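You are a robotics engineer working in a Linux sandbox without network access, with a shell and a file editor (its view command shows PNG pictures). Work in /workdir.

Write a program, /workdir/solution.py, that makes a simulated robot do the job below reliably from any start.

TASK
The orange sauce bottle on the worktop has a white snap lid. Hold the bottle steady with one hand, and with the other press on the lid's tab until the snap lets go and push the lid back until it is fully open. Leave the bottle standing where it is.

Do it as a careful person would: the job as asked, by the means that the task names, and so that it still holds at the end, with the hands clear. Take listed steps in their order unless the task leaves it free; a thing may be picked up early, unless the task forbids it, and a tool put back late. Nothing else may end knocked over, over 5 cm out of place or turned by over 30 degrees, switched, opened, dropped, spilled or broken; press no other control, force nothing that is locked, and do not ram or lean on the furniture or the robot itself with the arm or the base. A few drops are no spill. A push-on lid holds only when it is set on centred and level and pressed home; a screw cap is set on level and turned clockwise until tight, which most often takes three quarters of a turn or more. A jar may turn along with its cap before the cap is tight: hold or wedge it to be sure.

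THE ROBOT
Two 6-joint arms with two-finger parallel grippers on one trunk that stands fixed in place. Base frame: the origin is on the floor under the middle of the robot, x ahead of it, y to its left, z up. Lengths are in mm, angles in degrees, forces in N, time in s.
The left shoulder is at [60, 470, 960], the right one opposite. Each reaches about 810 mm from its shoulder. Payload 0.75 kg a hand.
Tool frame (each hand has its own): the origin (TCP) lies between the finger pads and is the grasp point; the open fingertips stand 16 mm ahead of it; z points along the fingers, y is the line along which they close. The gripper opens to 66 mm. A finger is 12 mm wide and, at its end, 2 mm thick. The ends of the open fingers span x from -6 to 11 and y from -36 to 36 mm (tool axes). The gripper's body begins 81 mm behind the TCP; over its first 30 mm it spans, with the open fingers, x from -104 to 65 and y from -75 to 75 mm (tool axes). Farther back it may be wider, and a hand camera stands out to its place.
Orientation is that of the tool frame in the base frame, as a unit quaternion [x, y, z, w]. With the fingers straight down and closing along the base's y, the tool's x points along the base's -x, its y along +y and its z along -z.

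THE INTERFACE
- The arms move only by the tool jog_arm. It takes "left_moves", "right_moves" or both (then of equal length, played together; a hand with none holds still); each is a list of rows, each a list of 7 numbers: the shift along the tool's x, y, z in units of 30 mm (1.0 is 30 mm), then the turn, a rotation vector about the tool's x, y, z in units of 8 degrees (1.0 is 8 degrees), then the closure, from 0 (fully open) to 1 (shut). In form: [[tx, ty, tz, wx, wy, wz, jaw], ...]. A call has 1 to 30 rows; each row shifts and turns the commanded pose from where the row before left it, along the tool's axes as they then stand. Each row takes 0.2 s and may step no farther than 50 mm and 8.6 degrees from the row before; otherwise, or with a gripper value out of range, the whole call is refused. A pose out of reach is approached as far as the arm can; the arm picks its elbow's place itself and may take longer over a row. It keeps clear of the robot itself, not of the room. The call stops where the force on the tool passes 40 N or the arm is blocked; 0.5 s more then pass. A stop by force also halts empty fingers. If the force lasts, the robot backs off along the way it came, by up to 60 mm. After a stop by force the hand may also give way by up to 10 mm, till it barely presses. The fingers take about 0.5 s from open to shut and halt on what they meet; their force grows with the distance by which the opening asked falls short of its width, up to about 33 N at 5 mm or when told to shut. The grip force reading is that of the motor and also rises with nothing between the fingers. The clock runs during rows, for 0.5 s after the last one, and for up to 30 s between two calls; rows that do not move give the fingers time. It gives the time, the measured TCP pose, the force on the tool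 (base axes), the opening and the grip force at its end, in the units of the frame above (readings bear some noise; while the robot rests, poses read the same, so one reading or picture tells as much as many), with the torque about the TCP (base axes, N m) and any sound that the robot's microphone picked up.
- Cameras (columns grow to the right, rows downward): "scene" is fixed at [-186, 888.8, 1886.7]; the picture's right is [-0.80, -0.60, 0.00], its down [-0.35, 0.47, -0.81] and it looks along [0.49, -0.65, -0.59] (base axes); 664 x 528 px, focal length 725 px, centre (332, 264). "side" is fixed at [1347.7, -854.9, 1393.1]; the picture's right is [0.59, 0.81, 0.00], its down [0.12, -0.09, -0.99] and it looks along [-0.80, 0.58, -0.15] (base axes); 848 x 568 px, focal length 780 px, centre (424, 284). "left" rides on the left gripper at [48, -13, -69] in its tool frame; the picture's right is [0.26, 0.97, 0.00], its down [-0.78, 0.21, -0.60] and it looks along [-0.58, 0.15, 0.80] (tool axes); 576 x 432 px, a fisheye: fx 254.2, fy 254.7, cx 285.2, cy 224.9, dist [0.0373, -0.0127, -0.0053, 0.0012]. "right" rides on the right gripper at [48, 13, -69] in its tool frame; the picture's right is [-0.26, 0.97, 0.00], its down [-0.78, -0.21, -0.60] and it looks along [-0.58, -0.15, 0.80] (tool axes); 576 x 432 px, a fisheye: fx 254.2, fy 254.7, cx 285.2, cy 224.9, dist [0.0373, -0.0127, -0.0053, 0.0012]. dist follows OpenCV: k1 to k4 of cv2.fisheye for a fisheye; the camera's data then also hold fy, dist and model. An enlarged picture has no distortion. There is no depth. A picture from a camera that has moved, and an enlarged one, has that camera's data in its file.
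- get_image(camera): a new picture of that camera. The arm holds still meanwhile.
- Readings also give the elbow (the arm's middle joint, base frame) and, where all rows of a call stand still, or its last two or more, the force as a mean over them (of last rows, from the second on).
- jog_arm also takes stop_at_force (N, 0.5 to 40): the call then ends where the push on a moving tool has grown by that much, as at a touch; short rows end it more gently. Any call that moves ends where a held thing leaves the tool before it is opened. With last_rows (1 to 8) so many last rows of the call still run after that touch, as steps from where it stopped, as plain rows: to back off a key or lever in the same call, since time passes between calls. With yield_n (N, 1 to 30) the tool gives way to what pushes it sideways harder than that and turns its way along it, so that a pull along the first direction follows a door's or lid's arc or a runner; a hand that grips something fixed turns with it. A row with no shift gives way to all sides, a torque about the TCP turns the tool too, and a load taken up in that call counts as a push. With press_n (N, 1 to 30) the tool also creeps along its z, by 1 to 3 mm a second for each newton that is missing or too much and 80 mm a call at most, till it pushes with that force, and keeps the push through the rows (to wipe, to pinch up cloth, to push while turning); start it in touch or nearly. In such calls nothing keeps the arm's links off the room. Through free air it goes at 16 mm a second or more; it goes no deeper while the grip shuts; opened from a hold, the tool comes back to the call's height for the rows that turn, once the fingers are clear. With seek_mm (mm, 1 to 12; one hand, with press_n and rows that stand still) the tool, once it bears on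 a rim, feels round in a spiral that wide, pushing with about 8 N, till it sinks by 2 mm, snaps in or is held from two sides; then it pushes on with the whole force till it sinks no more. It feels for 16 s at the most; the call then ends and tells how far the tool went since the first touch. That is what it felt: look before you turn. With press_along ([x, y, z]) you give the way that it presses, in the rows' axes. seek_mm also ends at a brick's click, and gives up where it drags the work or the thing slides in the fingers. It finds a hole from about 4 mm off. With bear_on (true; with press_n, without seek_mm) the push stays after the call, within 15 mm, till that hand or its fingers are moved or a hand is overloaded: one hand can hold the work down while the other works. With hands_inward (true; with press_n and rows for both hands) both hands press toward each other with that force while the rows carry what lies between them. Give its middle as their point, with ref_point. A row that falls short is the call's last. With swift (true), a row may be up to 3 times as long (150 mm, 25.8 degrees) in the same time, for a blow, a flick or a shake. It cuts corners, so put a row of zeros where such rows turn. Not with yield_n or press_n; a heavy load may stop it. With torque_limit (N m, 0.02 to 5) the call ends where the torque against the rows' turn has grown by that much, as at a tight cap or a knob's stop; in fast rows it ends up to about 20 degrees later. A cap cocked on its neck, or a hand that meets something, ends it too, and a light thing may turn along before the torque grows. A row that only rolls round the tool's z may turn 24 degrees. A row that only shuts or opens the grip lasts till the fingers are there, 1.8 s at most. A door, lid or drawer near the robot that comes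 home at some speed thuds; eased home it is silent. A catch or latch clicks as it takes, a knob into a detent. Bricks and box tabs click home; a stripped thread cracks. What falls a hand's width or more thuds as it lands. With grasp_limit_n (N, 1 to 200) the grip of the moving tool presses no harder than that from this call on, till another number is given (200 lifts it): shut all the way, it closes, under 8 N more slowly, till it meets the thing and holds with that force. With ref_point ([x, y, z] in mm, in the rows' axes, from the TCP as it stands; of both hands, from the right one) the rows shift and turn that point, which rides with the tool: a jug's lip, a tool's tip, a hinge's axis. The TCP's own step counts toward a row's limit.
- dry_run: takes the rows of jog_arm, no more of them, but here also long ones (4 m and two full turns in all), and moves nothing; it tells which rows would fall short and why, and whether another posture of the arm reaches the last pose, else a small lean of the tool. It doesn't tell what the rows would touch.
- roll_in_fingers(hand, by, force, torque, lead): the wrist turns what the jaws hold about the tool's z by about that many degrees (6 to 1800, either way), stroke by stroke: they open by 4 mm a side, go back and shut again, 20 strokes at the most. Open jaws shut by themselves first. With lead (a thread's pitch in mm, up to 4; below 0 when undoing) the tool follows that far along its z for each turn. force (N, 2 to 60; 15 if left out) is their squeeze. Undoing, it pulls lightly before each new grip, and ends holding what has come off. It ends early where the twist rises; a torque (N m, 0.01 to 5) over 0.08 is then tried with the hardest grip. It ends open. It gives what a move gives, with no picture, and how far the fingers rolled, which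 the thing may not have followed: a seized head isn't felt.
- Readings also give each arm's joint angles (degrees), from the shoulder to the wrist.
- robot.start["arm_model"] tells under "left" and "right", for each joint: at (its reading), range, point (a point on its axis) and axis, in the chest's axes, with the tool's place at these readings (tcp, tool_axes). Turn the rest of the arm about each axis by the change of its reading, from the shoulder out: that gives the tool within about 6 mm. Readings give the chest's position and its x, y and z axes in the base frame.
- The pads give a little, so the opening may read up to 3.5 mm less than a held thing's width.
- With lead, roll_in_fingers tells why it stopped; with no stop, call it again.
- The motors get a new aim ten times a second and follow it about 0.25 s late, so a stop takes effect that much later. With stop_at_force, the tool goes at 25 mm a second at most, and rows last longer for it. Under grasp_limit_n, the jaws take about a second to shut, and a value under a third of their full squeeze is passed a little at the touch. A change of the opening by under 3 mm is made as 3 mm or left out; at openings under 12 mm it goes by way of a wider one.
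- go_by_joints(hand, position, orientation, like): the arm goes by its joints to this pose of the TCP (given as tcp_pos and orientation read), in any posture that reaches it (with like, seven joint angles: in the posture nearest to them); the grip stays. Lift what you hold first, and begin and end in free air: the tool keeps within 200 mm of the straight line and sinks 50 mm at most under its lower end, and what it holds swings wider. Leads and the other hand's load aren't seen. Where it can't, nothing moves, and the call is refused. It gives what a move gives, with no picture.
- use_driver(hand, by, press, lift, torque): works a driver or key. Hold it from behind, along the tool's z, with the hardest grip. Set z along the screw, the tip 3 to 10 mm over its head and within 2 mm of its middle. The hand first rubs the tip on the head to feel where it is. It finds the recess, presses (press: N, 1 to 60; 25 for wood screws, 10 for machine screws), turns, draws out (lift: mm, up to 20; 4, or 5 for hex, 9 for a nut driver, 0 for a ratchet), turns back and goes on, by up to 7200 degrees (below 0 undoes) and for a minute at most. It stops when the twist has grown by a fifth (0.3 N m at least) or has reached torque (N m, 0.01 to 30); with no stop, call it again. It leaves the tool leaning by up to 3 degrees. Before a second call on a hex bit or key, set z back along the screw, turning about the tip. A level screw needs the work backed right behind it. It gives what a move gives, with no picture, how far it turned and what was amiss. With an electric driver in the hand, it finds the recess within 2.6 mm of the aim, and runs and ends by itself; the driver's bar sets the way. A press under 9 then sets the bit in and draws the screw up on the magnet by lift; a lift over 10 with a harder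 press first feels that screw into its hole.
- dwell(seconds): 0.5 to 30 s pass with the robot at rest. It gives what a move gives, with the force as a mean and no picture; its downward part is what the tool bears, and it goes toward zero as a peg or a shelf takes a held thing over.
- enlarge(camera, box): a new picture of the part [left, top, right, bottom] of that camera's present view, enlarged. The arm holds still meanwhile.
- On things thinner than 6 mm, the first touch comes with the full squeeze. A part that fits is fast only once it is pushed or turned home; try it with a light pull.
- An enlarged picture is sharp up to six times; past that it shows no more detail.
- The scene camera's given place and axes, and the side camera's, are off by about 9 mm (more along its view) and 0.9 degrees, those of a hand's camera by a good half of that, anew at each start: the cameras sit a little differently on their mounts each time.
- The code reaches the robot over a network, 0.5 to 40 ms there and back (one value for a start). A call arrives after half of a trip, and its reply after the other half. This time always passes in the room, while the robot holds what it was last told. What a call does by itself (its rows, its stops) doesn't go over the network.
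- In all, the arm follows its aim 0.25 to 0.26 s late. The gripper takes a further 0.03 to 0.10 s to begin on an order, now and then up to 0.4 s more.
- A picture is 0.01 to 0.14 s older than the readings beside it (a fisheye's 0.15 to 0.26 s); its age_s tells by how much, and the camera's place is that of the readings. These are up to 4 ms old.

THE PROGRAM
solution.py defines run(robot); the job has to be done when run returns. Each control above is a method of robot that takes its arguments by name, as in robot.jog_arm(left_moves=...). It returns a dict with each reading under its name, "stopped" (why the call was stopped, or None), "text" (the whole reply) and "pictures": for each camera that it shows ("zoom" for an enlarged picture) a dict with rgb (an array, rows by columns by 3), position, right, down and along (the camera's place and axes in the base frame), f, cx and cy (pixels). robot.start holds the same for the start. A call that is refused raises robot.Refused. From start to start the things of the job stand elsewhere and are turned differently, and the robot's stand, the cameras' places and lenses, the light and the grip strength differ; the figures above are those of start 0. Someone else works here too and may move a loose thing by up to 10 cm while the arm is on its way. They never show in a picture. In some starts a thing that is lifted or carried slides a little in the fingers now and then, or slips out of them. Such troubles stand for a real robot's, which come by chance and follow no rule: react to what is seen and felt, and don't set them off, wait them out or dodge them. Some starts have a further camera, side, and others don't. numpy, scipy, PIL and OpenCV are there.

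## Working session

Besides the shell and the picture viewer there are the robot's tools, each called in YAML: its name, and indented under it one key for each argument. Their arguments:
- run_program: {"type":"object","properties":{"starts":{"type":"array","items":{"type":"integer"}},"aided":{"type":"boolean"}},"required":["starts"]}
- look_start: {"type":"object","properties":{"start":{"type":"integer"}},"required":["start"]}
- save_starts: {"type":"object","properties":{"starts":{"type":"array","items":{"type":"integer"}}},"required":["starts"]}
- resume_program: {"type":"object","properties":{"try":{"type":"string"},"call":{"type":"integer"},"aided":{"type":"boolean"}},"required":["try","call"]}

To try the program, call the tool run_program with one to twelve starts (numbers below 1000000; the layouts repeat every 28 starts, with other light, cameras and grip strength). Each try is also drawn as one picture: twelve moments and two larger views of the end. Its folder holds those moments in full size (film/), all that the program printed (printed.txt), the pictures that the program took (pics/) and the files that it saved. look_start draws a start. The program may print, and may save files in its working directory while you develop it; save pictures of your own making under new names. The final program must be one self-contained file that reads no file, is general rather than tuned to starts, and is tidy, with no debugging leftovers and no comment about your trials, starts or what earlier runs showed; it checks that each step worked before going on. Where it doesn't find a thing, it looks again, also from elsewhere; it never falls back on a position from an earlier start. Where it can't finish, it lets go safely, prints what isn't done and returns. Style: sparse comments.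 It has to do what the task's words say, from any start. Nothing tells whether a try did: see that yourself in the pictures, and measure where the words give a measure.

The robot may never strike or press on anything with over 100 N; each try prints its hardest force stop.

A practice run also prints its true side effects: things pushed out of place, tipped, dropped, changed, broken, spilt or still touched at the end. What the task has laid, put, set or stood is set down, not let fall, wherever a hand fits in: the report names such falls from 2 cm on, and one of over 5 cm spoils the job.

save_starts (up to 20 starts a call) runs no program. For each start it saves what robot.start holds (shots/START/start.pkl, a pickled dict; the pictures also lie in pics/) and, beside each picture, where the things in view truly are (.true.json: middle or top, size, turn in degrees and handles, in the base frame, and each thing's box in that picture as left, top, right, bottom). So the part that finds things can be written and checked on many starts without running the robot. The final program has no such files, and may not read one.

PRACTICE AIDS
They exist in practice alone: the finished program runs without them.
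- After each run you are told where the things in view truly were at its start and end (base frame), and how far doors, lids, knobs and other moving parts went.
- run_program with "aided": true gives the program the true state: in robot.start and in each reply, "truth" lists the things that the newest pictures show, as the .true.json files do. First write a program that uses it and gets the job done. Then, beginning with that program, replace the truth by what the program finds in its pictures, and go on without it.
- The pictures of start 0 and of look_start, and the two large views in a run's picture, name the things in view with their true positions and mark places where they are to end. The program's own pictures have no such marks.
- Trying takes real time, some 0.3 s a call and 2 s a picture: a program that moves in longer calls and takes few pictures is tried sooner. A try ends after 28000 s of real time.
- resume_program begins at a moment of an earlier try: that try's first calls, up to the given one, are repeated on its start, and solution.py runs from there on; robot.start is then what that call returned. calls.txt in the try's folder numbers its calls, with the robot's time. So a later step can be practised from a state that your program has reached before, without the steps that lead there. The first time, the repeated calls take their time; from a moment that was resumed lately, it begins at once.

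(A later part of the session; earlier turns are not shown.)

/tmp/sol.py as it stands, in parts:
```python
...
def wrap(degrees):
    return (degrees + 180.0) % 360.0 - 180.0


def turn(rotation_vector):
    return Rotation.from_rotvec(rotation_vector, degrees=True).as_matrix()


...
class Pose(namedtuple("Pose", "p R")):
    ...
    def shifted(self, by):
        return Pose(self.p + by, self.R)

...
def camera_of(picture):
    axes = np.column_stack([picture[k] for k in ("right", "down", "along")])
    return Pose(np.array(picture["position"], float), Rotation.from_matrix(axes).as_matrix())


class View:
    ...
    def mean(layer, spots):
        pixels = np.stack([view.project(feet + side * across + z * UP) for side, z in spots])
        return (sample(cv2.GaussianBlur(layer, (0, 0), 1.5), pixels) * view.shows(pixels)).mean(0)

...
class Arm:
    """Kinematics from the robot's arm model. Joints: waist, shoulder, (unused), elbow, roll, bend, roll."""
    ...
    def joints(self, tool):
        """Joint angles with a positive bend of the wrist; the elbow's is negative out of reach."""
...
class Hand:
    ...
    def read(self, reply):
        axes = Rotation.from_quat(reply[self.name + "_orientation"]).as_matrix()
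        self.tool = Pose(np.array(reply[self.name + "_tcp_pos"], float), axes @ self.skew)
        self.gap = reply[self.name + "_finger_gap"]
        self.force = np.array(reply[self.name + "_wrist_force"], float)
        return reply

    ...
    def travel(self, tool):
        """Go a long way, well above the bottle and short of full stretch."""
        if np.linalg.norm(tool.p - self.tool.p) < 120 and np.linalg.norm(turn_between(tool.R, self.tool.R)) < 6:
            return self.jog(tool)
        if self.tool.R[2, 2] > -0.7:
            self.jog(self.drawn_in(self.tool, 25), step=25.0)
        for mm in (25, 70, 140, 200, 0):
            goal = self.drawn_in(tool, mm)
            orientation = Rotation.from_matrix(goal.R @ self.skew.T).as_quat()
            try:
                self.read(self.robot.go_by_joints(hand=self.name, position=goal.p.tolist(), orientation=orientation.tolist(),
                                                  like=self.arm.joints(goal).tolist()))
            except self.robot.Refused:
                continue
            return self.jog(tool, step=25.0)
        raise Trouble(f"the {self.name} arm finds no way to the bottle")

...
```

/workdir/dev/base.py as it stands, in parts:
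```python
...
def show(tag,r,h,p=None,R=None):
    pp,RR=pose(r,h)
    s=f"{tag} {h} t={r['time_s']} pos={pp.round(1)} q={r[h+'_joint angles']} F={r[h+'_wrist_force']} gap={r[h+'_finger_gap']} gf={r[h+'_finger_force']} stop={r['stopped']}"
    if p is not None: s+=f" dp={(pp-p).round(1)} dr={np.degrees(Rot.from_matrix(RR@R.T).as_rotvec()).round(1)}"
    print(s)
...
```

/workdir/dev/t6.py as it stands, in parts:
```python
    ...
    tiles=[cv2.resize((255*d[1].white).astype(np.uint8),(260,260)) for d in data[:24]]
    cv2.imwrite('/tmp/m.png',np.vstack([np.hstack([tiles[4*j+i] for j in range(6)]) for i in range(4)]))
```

run_program:
  starts: [15,16,18,19,21,22]
  aided: true

```text
start 15: the program ran to its end; ended at 148 s after 177 calls; force stops 0; side effects: none; picture: runs/016_start15/film.png
truly, at the start (base frame, mm): burger sauce bottle middle [383.0, -120.0, 1012.0], turned -137.0 degrees; burger sauce bottle flip lid middle [383.0, -120.0, 1114.0], turned to -0.0 degrees (shut 0.0, open 150.0)
truly, at the end (base frame, mm): burger sauce bottle middle [387.0, -119.0, 1012.0], turned -128.0 degrees; burger sauce bottle flip lid middle [418.0, -143.0, 1118.0], turned to 150.0 degrees (shut 0.0, open 150.0)
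truly, parts that move: burger sauce bottle flip lid turns from 0 (shut) to 150 (open) degrees: -0 at the start, -0 to 150 on the way, 150 at the end; casserole drawer slides from 0 (shut) to 456 (open) mm: 0 at the start, 0 to 0 on the way, 0 at the end
left psi 2 hold -67; 2/-0.0 2/-0.0 2/-0.0 60/59.0 148/150.0 152/150.0 The bottle stands and its lid is fully open (seen at 152 degrees).

start 16: the program ran to its end; ended at 94 s after 100 calls; force stops 0; side effects: none; picture: runs/016_start16/film.png
truly, at the start (base frame, mm): burger sauce bottle middle [481.0, -23.0, 1012.0], turned 35.0 degrees; burger sauce bottle flip lid middle [481.0, -23.0, 1114.0], turned to -0.0 degrees (shut 0.0, open 150.0)
truly, at the end (base frame, mm): burger sauce bottle middle [480.0, -24.0, 1012.0], turned 31.0 degrees; burger sauce bottle flip lid middle [459.0, 10.0, 1118.0], turned to 150.0 degrees (shut 0.0, open 150.0)
truly, parts that move: burger sauce bottle flip lid turns from 0 (shut) to 150 (open) degrees: -0 at the start, -0 to 150 on the way, 150 at the end; casserole drawer slides from 0 (shut) to 456 (open) mm: 0 at the start, 0 to 0 on the way, 0 at the end
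right psi -32 hold 36; 2/-0.0 58/58.1 152/150.0 150/150.0 The bottle stands and its lid is fully open (seen at 150 degrees).

start 18: the program ran to its end; ended at 92 s after 95 calls; force stops 0; side effects: none; picture: runs/016_start18/film.png
truly, at the start (base frame, mm): burger sauce bottle middle [413.0, 15.0, 1012.0], turned 58.0 degrees; burger sauce bottle flip lid middle [413.0, 15.0, 1114.0], turned to -0.0 degrees (shut 0.0, open 150.0)
truly, at the end (base frame, mm): burger sauce bottle middle [414.0, 14.0, 1012.0], turned 58.0 degrees; burger sauce bottle flip lid middle [380.0, 35.0, 1118.0], turned to 150.0 degrees (shut 0.0, open 150.0)
truly, parts that move: burger sauce bottle flip lid turns from 0 (shut) to 150 (open) degrees: -0 at the start, -0 to 150 on the way, 150 at the end; casserole drawer slides from 0 (shut) to 456 (open) mm: 0 at the start, 0 to 0 on the way, 0 at the end
right psi -43 hold -31; 0/-0.0 62/62.0 148/150.0 148/150.0 The bottle stands and its lid is fully open (seen at 148 degrees).

start 19: the program ran to its end; ended at 126 s after 136 calls; force stops 0; side effects: none; picture: runs/016_start19/film.png
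truly, at the start (base frame, mm): burger sauce bottle middle [524.0, 63.0, 1012.0], turned -46.0 degrees; burger sauce bottle flip lid middle [524.0, 63.0, 1114.0], turned to -0.0 degrees (shut 0.0, open 150.0)
truly, at the end (base frame, mm): burger sauce bottle middle [526.0, 62.0, 1012.0], turned -47.0 degrees; burger sauce bottle flip lid middle [555.0, 89.0, 1118.0], turned to 150.0 degrees (shut 0.0, open 150.0)
truly, parts that move: burger sauce bottle flip lid turns from 0 (shut) to 150 (open) degrees: -0 at the start, -0 to 150 on the way, 150 at the end; casserole drawer slides from 0 (shut) to 456 (open) mm: 0 at the start, 0 to 0 on the way, 0 at the end
right psi 21 hold 83; 0/-0.0 0/-0.0 52/52.6 148/150.0 150/150.0 The bottle stands and its lid is fully open (seen at 150 degrees).

start 21: the program ran to its end; ended at 92 s after 100 calls; force stops 0; side effects: none; picture: runs/016_start21/film.png
truly, at the start (base frame, mm): burger sauce bottle middle [408.0, 34.0, 1012.0], turned -18.0 degrees; burger sauce bottle flip lid middle [408.0, 34.0, 1114.0], turned to -0.0 degrees (shut 0.0, open 150.0)
truly, at the end (base frame, mm): burger sauce bottle middle [408.0, 35.0, 1012.0], turned -19.0 degrees; burger sauce bottle flip lid middle [421.0, 72.0, 1118.0], turned to 150.0 degrees (shut 0.0, open 150.0)
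truly, parts that move: burger sauce bottle flip lid turns from 0 (shut) to 150 (open) degrees: -0 at the start, -0 to 150 on the way, 150 at the end
right psi -0 hold 39; 2/-0.0 56/56.4 148/150.0 150/150.0 The bottle stands and its lid is fully open (seen at 150 degrees).

start 22: the program ran to its end; ended at 92 s after 96 calls; force stops 0; side effects: none; picture: runs/016_start22/film.png
truly, at the start (base frame, mm): burger sauce bottle middle [453.0, 5.0, 1012.0], turned -13.0 degrees; burger sauce bottle flip lid middle [453.0, 5.0, 1114.0], turned to -0.0 degrees (shut 0.0, open 150.0)
truly, at the end (base frame, mm): burger sauce bottle middle [454.0, 5.0, 1012.0], turned -14.0 degrees; burger sauce bottle flip lid middle [463.0, 43.0, 1118.0], turned to 150.0 degrees (shut 0.0, open 150.0)
truly, parts that move: burger sauce bottle flip lid turns from 0 (shut) to 150 (open) degrees: -0 at the start, -0 to 150 on the way, 150 at the end; casserole drawer slides from 0 (shut) to 456 (open) mm: 0 at the start, 0 to 0 on the way, 0 at the end
right psi -8 hold 40; 2/-0.0 60/61.4 150/150.0 148/150.0 The bottle stands and its lid is fully open (seen at 148 degrees).
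```

```bash
cd /workdir && cat > dev/t9.py <<'EOF'
import sys, glob, pickle
sys.path.insert(0,'/tmp')
from sol import *
import matplotlib; matplotlib.use('Agg'); import matplotlib.pyplot as plt
np.set_printoptions(precision=2, suppress=True, linewidth=220)
J6=[0,1,3,4,5,6]
def rates(arm,tool):
    q=arm.joints(tool)
    moved=[tool.shifted(0.1*e) for e in np.eye(3)]+[Pose(tool.p,turn(0.1*e)@tool.R) for e in np.eye(3)]
    return np.array([wrap(arm.joints(m)-q)[J6]/0.1 for m in moved]).T
rows=[]
for fi,f in enumerate(sorted(glob.glob('runs/016_*/log.pkl'))):
    L=pickle.load(open(f,'rb')); st=L[0]['reply']
    for ni,name in enumerate(('left','right')):
        arm=Arm(st,name); cmd=None; prev=None
        for e in L:
            if e['tag']!='call': continue
            a,r=e['args'],e['reply']
            if e['name']=='go_by_joints':
                if a['hand']!=name: continue
                cmd=Pose(np.array(a['position']),Rotation.from_quat(a['orientation']).as_matrix())
            elif name+'_moves' in a:
                if 'press_n' in a: cmd=None
                if cmd is None: continue
                for row in a[name+'_moves']:
                    cmd=cmd@Pose(30*np.array(row[:3]),turn(8*np.array(row[3:6])))
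            else: continue
            tool=Pose(np.array(r[name+'_tcp_pos']),Rotation.from_quat(r[name+'_orientation']).as_matrix())
            q=arm.joints(tool)[J6]; lag=wrap(arm.joints(cmd)[J6]-q)
            G=rates(arm,tool)
            W=np.r_[np.array(r[name+'_wrist_force'])/1000,np.radians(r[name+'_ft_torque'])]
            tau=-np.degrees(np.linalg.solve(G.T,W))
            rows.append((fi,ni,e['n'],q,lag,tau,q-prev if prev is not None else 0*q,np.array(r[name+'_joint angles'])[J6]))
            prev=q
fi,ni,n,q,lag,tau,dq,qr=[np.array(c) for c in zip(*rows)]
pickle.dump((fi,ni,n,q,lag,tau,dq,qr),open('/tmp/lag.pkl','wb'))
print('ik err',np.abs(q-qr).mean(0),np.abs(q-qr).max(0))
fig,ax=plt.subplots(4,3,figsize=(18,16)); ax=ax.ravel()
for j in range(6):
    ax[j].scatter(lag[:,j],tau[:,j],c=2*fi+ni,cmap='tab20',s=10); ax[j].set_title(f'j{j} tau vs lag'); ax[j].grid()
    ax[6+j].scatter(np.clip(dq[:,j],-4,4),tau[:,j],c=2*fi+ni,cmap='tab20',s=10); ax[6+j].set_title(f'j{j} tau vs dq'); ax[6+j].grid()
plt.tight_layout(); plt.savefig('/tmp/m.png',dpi=85)
EOF
python3 dev/t9.py
```

```text
Traceback (most recent call last):
  File "/workdir/dev/t9.py", line 4, in <module>
    import matplotlib; matplotlib.use('Agg'); import matplotlib.pyplot as plt
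    ^^^^^^^^^^^^^^^^^
ModuleNotFoundError: No module named 'matplotlib'
```

View /tmp/m.png

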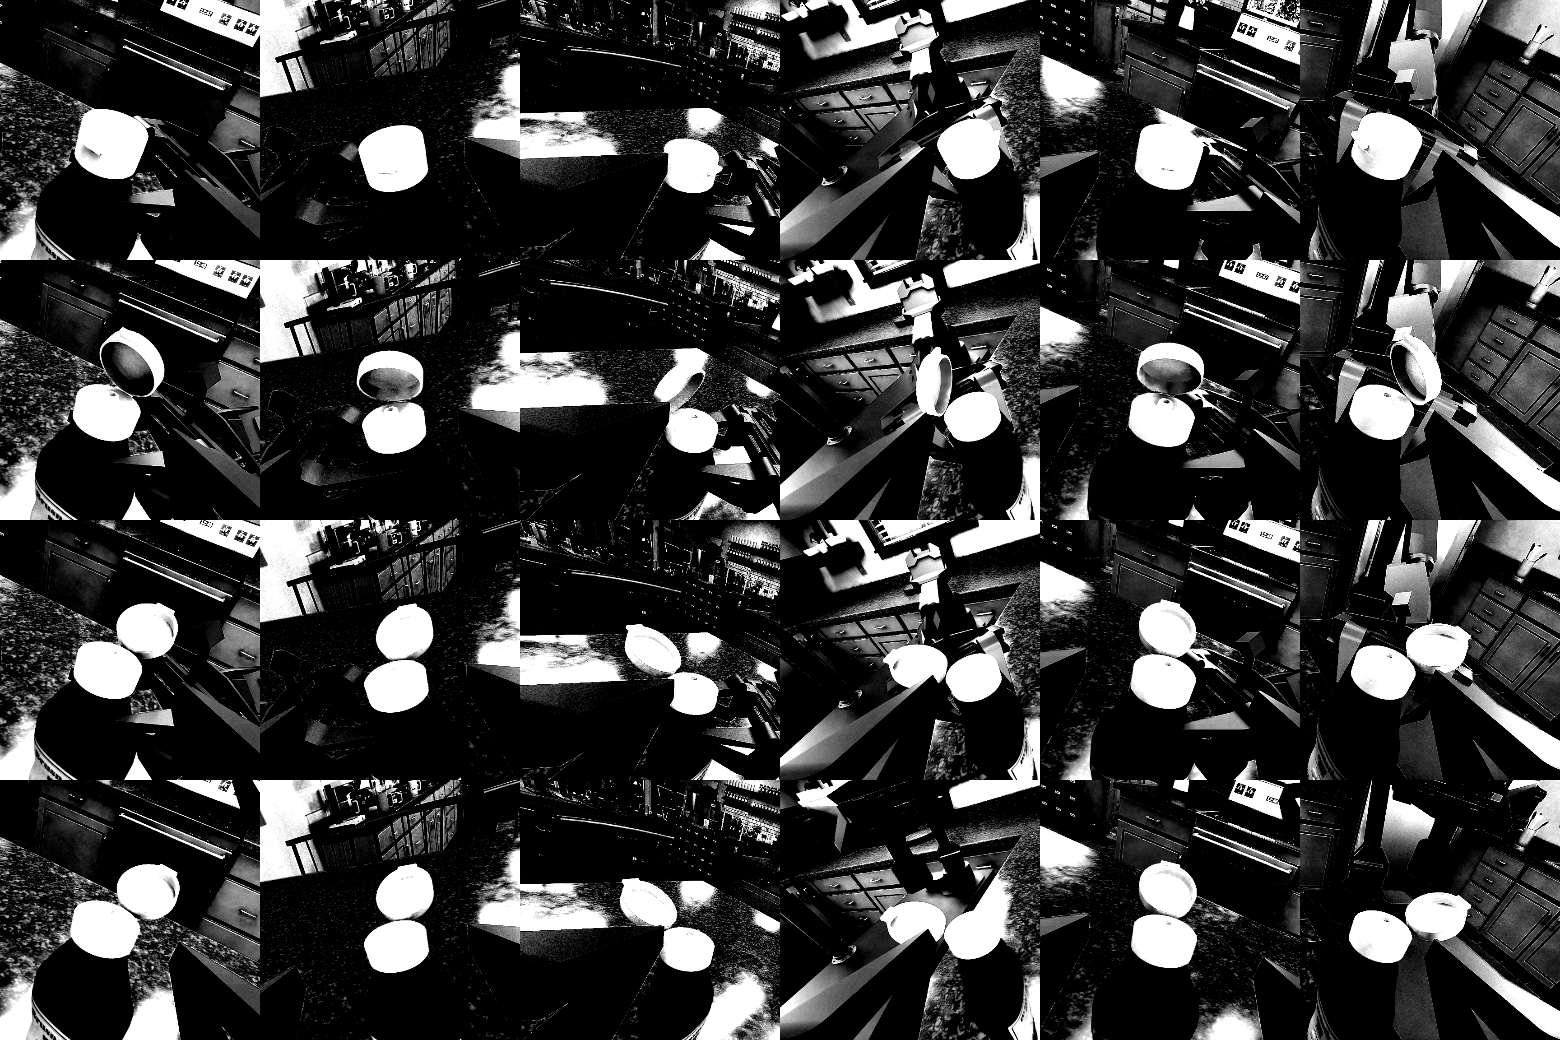

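```bash
cd /workdir && cat > dev/plot.py <<'EOF'
import numpy as np, colorsys
from PIL import Image, ImageDraw
def scatter(x,y,c,title,W=520,H=330):
    im=Image.new('RGB',(W,H),'white'); d=ImageDraw.Draw(im)
    (x0,x1),(y0,y1)=[(v.min()-1e-6,v.max()+1e-6) for v in (x,y)]
    X=lambda v:35+(v-x0)/(x1-x0)*(W-45); Y=lambda v:H-20-(v-y0)/(y1-y0)*(H-35)
    def ticks(a,b):
        s=10**np.floor(np.log10((b-a)/3)); s*=1 if (b-a)/s<9 else 2 if (b-a)/s<16 else 5
        return np.arange(np.ceil(a/s)*s,b,s)
    for t in ticks(x0,x1): d.line([X(t),10,X(t),H-20],fill=(215,)*3 if abs(t)>1e-9 else 0); d.text((X(t)-8,H-16),f'{t:.3g}' if abs(t)>1e-9 else '0',fill=0)
    for t in ticks(y0,y1): d.line([35,Y(t),W-10,Y(t)],fill=(215,)*3 if abs(t)>1e-9 else 0); d.text((2,Y(t)-5),f'{t:.3g}' if abs(t)>1e-9 else '0',fill=0)
    for a,b,k in zip(x,y,c):
        col=tuple(int(220*v) for v in colorsys.hsv_to_rgb((k*0.381)%1,1,1)); d.ellipse([X(a)-2,Y(b)-2,X(a)+2,Y(b)+2],fill=col)
    d.text((45,2),title,fill=(0,0,0)); return im
def sheet(ims,cols,out):
    W,H=ims[0].size; M=Image.new('RGB',(W*cols,H*((len(ims)+cols-1)//cols)),'white')
    for i,t in enumerate(ims): M.paste(t,(W*(i%cols),H*(i//cols)))
    M.save(out)
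EOF
python3 - <<'EOF'
s=open('dev/t9.py').read()
s=s.replace("import matplotlib; matplotlib.use('Agg'); import matplotlib.pyplot as plt","sys.path.insert(0,'dev'); from plot import *")
s=s[:s.index("fig,ax=")]+'''c=2*fi+ni
sheet([scatter(lag[:,j],tau[:,j],c,f'j{j} tau vs lag') for j in range(6)]+[scatter(np.clip(dq[:,j],-4,4),tau[:,j],c,f'j{j} tau vs dq') for j in range(6)],3,'/tmp/p.png')
'''
open('dev/t9.py','w').write(s)
EOF
python3 dev/t9.py
```

```text
ik err [0.03 0.04 0.05 0.13 0.06 0.14] [0.12 0.15 0.26 0.63 0.24 0.7 ]
```

View /tmp/p.png

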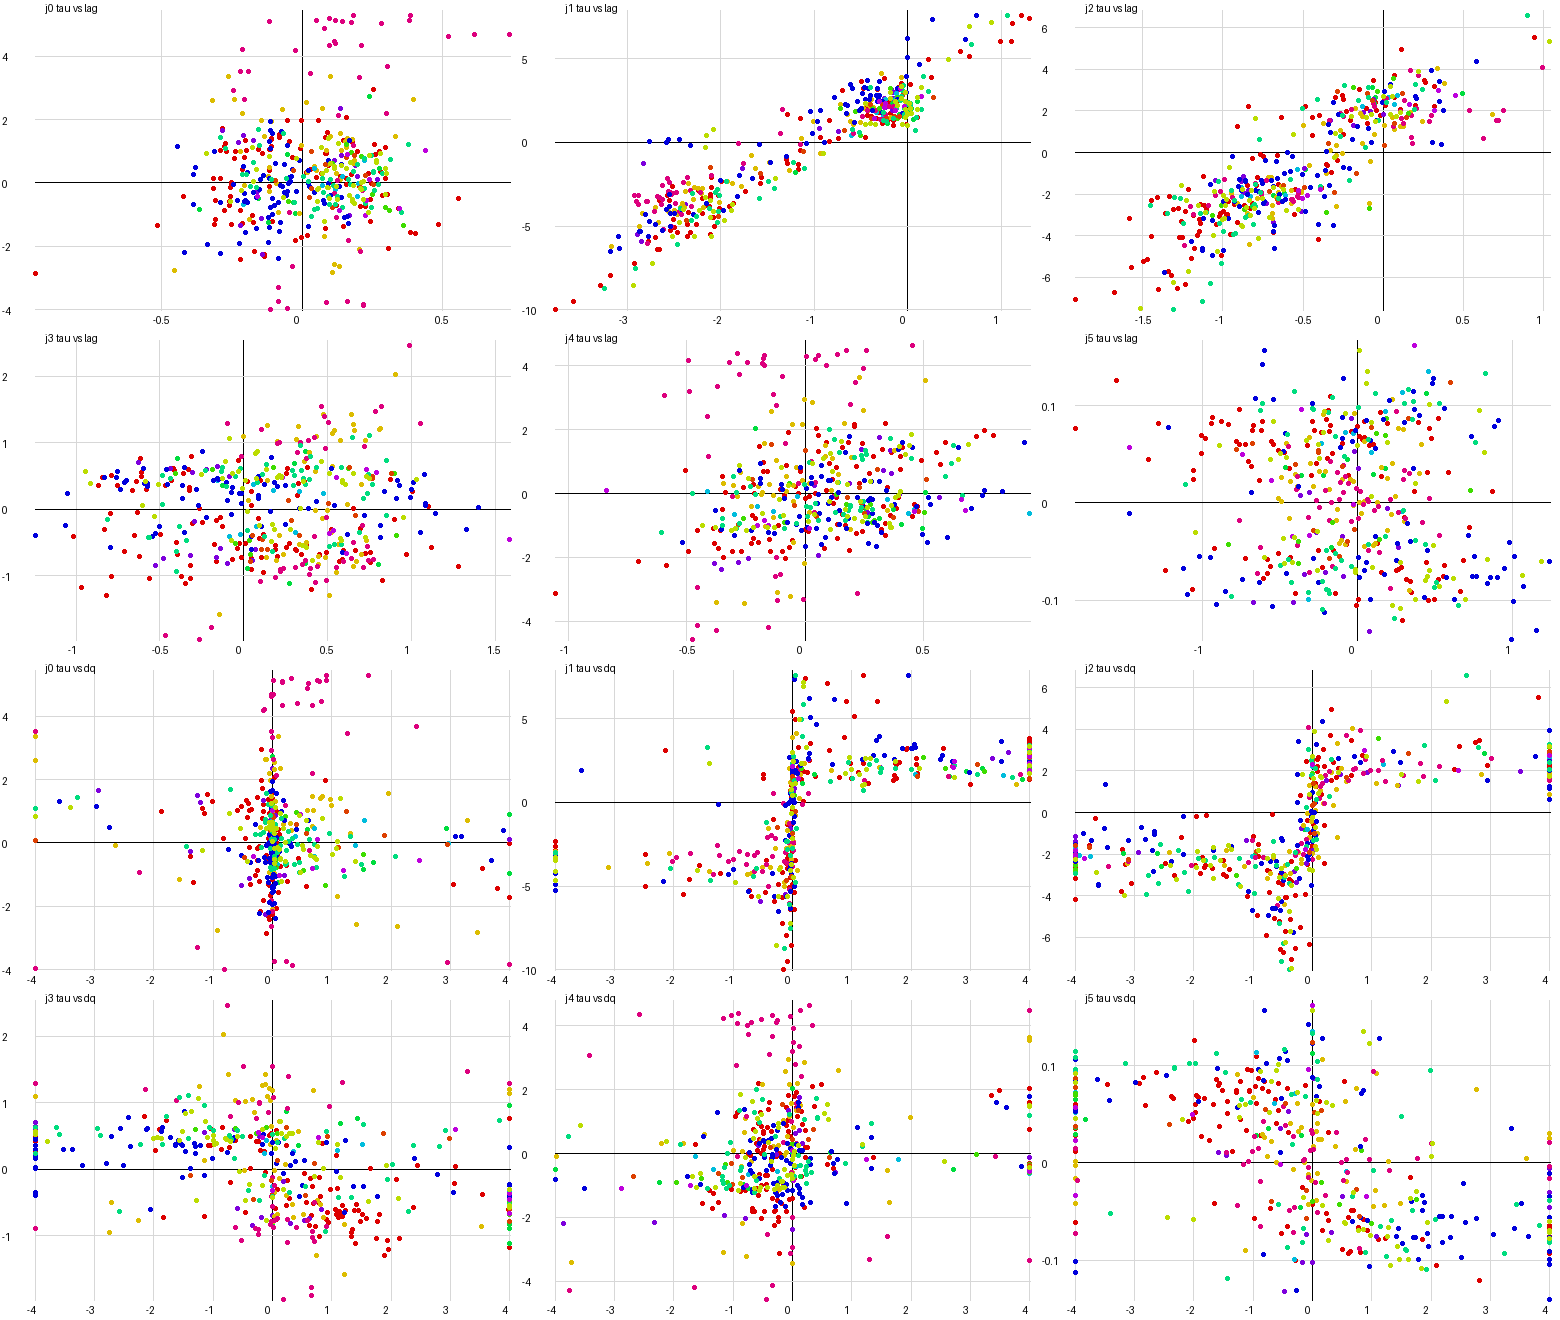

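```bash
cd /workdir && cat > dev/t10.py <<'EOF'
import sys,pickle; sys.path.insert(0,'dev'); from plot import *
fi,ni,n,q,lag,tau,dq,qr=pickle.load(open('/tmp/lag.pkl','rb'))
c=2*fi+ni
m=np.abs(dq[:,1])>.4; m2=np.abs(dq[:,2])>.8
sheet([scatter(np.clip(dq[:,j],-3,3),lag[:,j],c,f'j{j} lag vs dq') for j in range(6)]+[scatter(q[m,1],lag[m,1],c[m],'j1 lag vs q1'),scatter((q[:,1]+q[:,2])[m2],lag[m2,2],c[m2],'j2 lag vs q1+q2'),scatter(n[m],lag[m,1],c[m],'j1 lag vs n')],3,'/tmp/p.png')
for k in np.unique(c):
    s=c==k
    print(k,s.sum(),' | '.join(f"{np.median(lag[s&(dq[:,j]<-.4),j]):5.2f} {np.median(lag[s&(dq[:,j]>.4),j]):5.2f}" for j in range(6)))
EOF
python3 dev/t10.py 2>/dev/null
```

```text
0 100 -0.21  0.20 | -2.19 -0.19 | -1.11  0.04 | -0.32  0.11 |  0.01  0.39 | -0.32  0.20
1 9   nan -0.03 |   nan  0.02 | -0.75 -0.05 |   nan  0.27 |  0.33  0.44 |  0.00   nan
2 15 -0.22  0.27 | -2.85 -0.17 | -0.88 -0.08 | -0.27  0.05 | -0.24  0.42 | -0.15 -0.09
3 46 -0.26  0.12 | -2.40 -0.47 | -0.69  0.06 |  0.37  0.52 | -0.06  0.24 | -0.22  0.11
4 9   nan  0.07 |   nan -0.18 | -0.86  0.07 |   nan  0.06 | -0.03  0.43 |  0.09  0.29
5 46 -0.08  0.13 | -2.62 -0.24 | -0.73  0.13 |  0.32  0.40 | -0.18 -0.01 | -0.09  0.12
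6 9   nan  0.28 |   nan -0.25 | -0.94 -0.03 |  0.22  0.03 |  0.04  0.27 |  0.18 -0.12
7 76 -0.15 -0.01 | -2.54 -0.31 | -0.77  0.00 | -0.11  0.05 |  0.12  0.28 |  0.01  0.25
8 14 -0.03  0.15 |   nan -0.18 | -0.64  0.01 |  0.66  0.42 |  0.24  0.18 | -0.09 -0.07
9 45 -0.23  0.13 | -2.08 -0.04 | -1.00  0.02 |  0.36  0.02 |  0.02  0.29 |  0.07 -0.19
10 8   nan  0.23 |   nan -0.18 | -0.50  0.35 |   nan  0.61 | -0.15  0.66 | -0.55 -0.42
11 47 -0.20  0.18 | -2.13 -0.02 | -0.98  0.05 |  0.07  0.34 |  0.14  0.33 | -0.23  0.16
```

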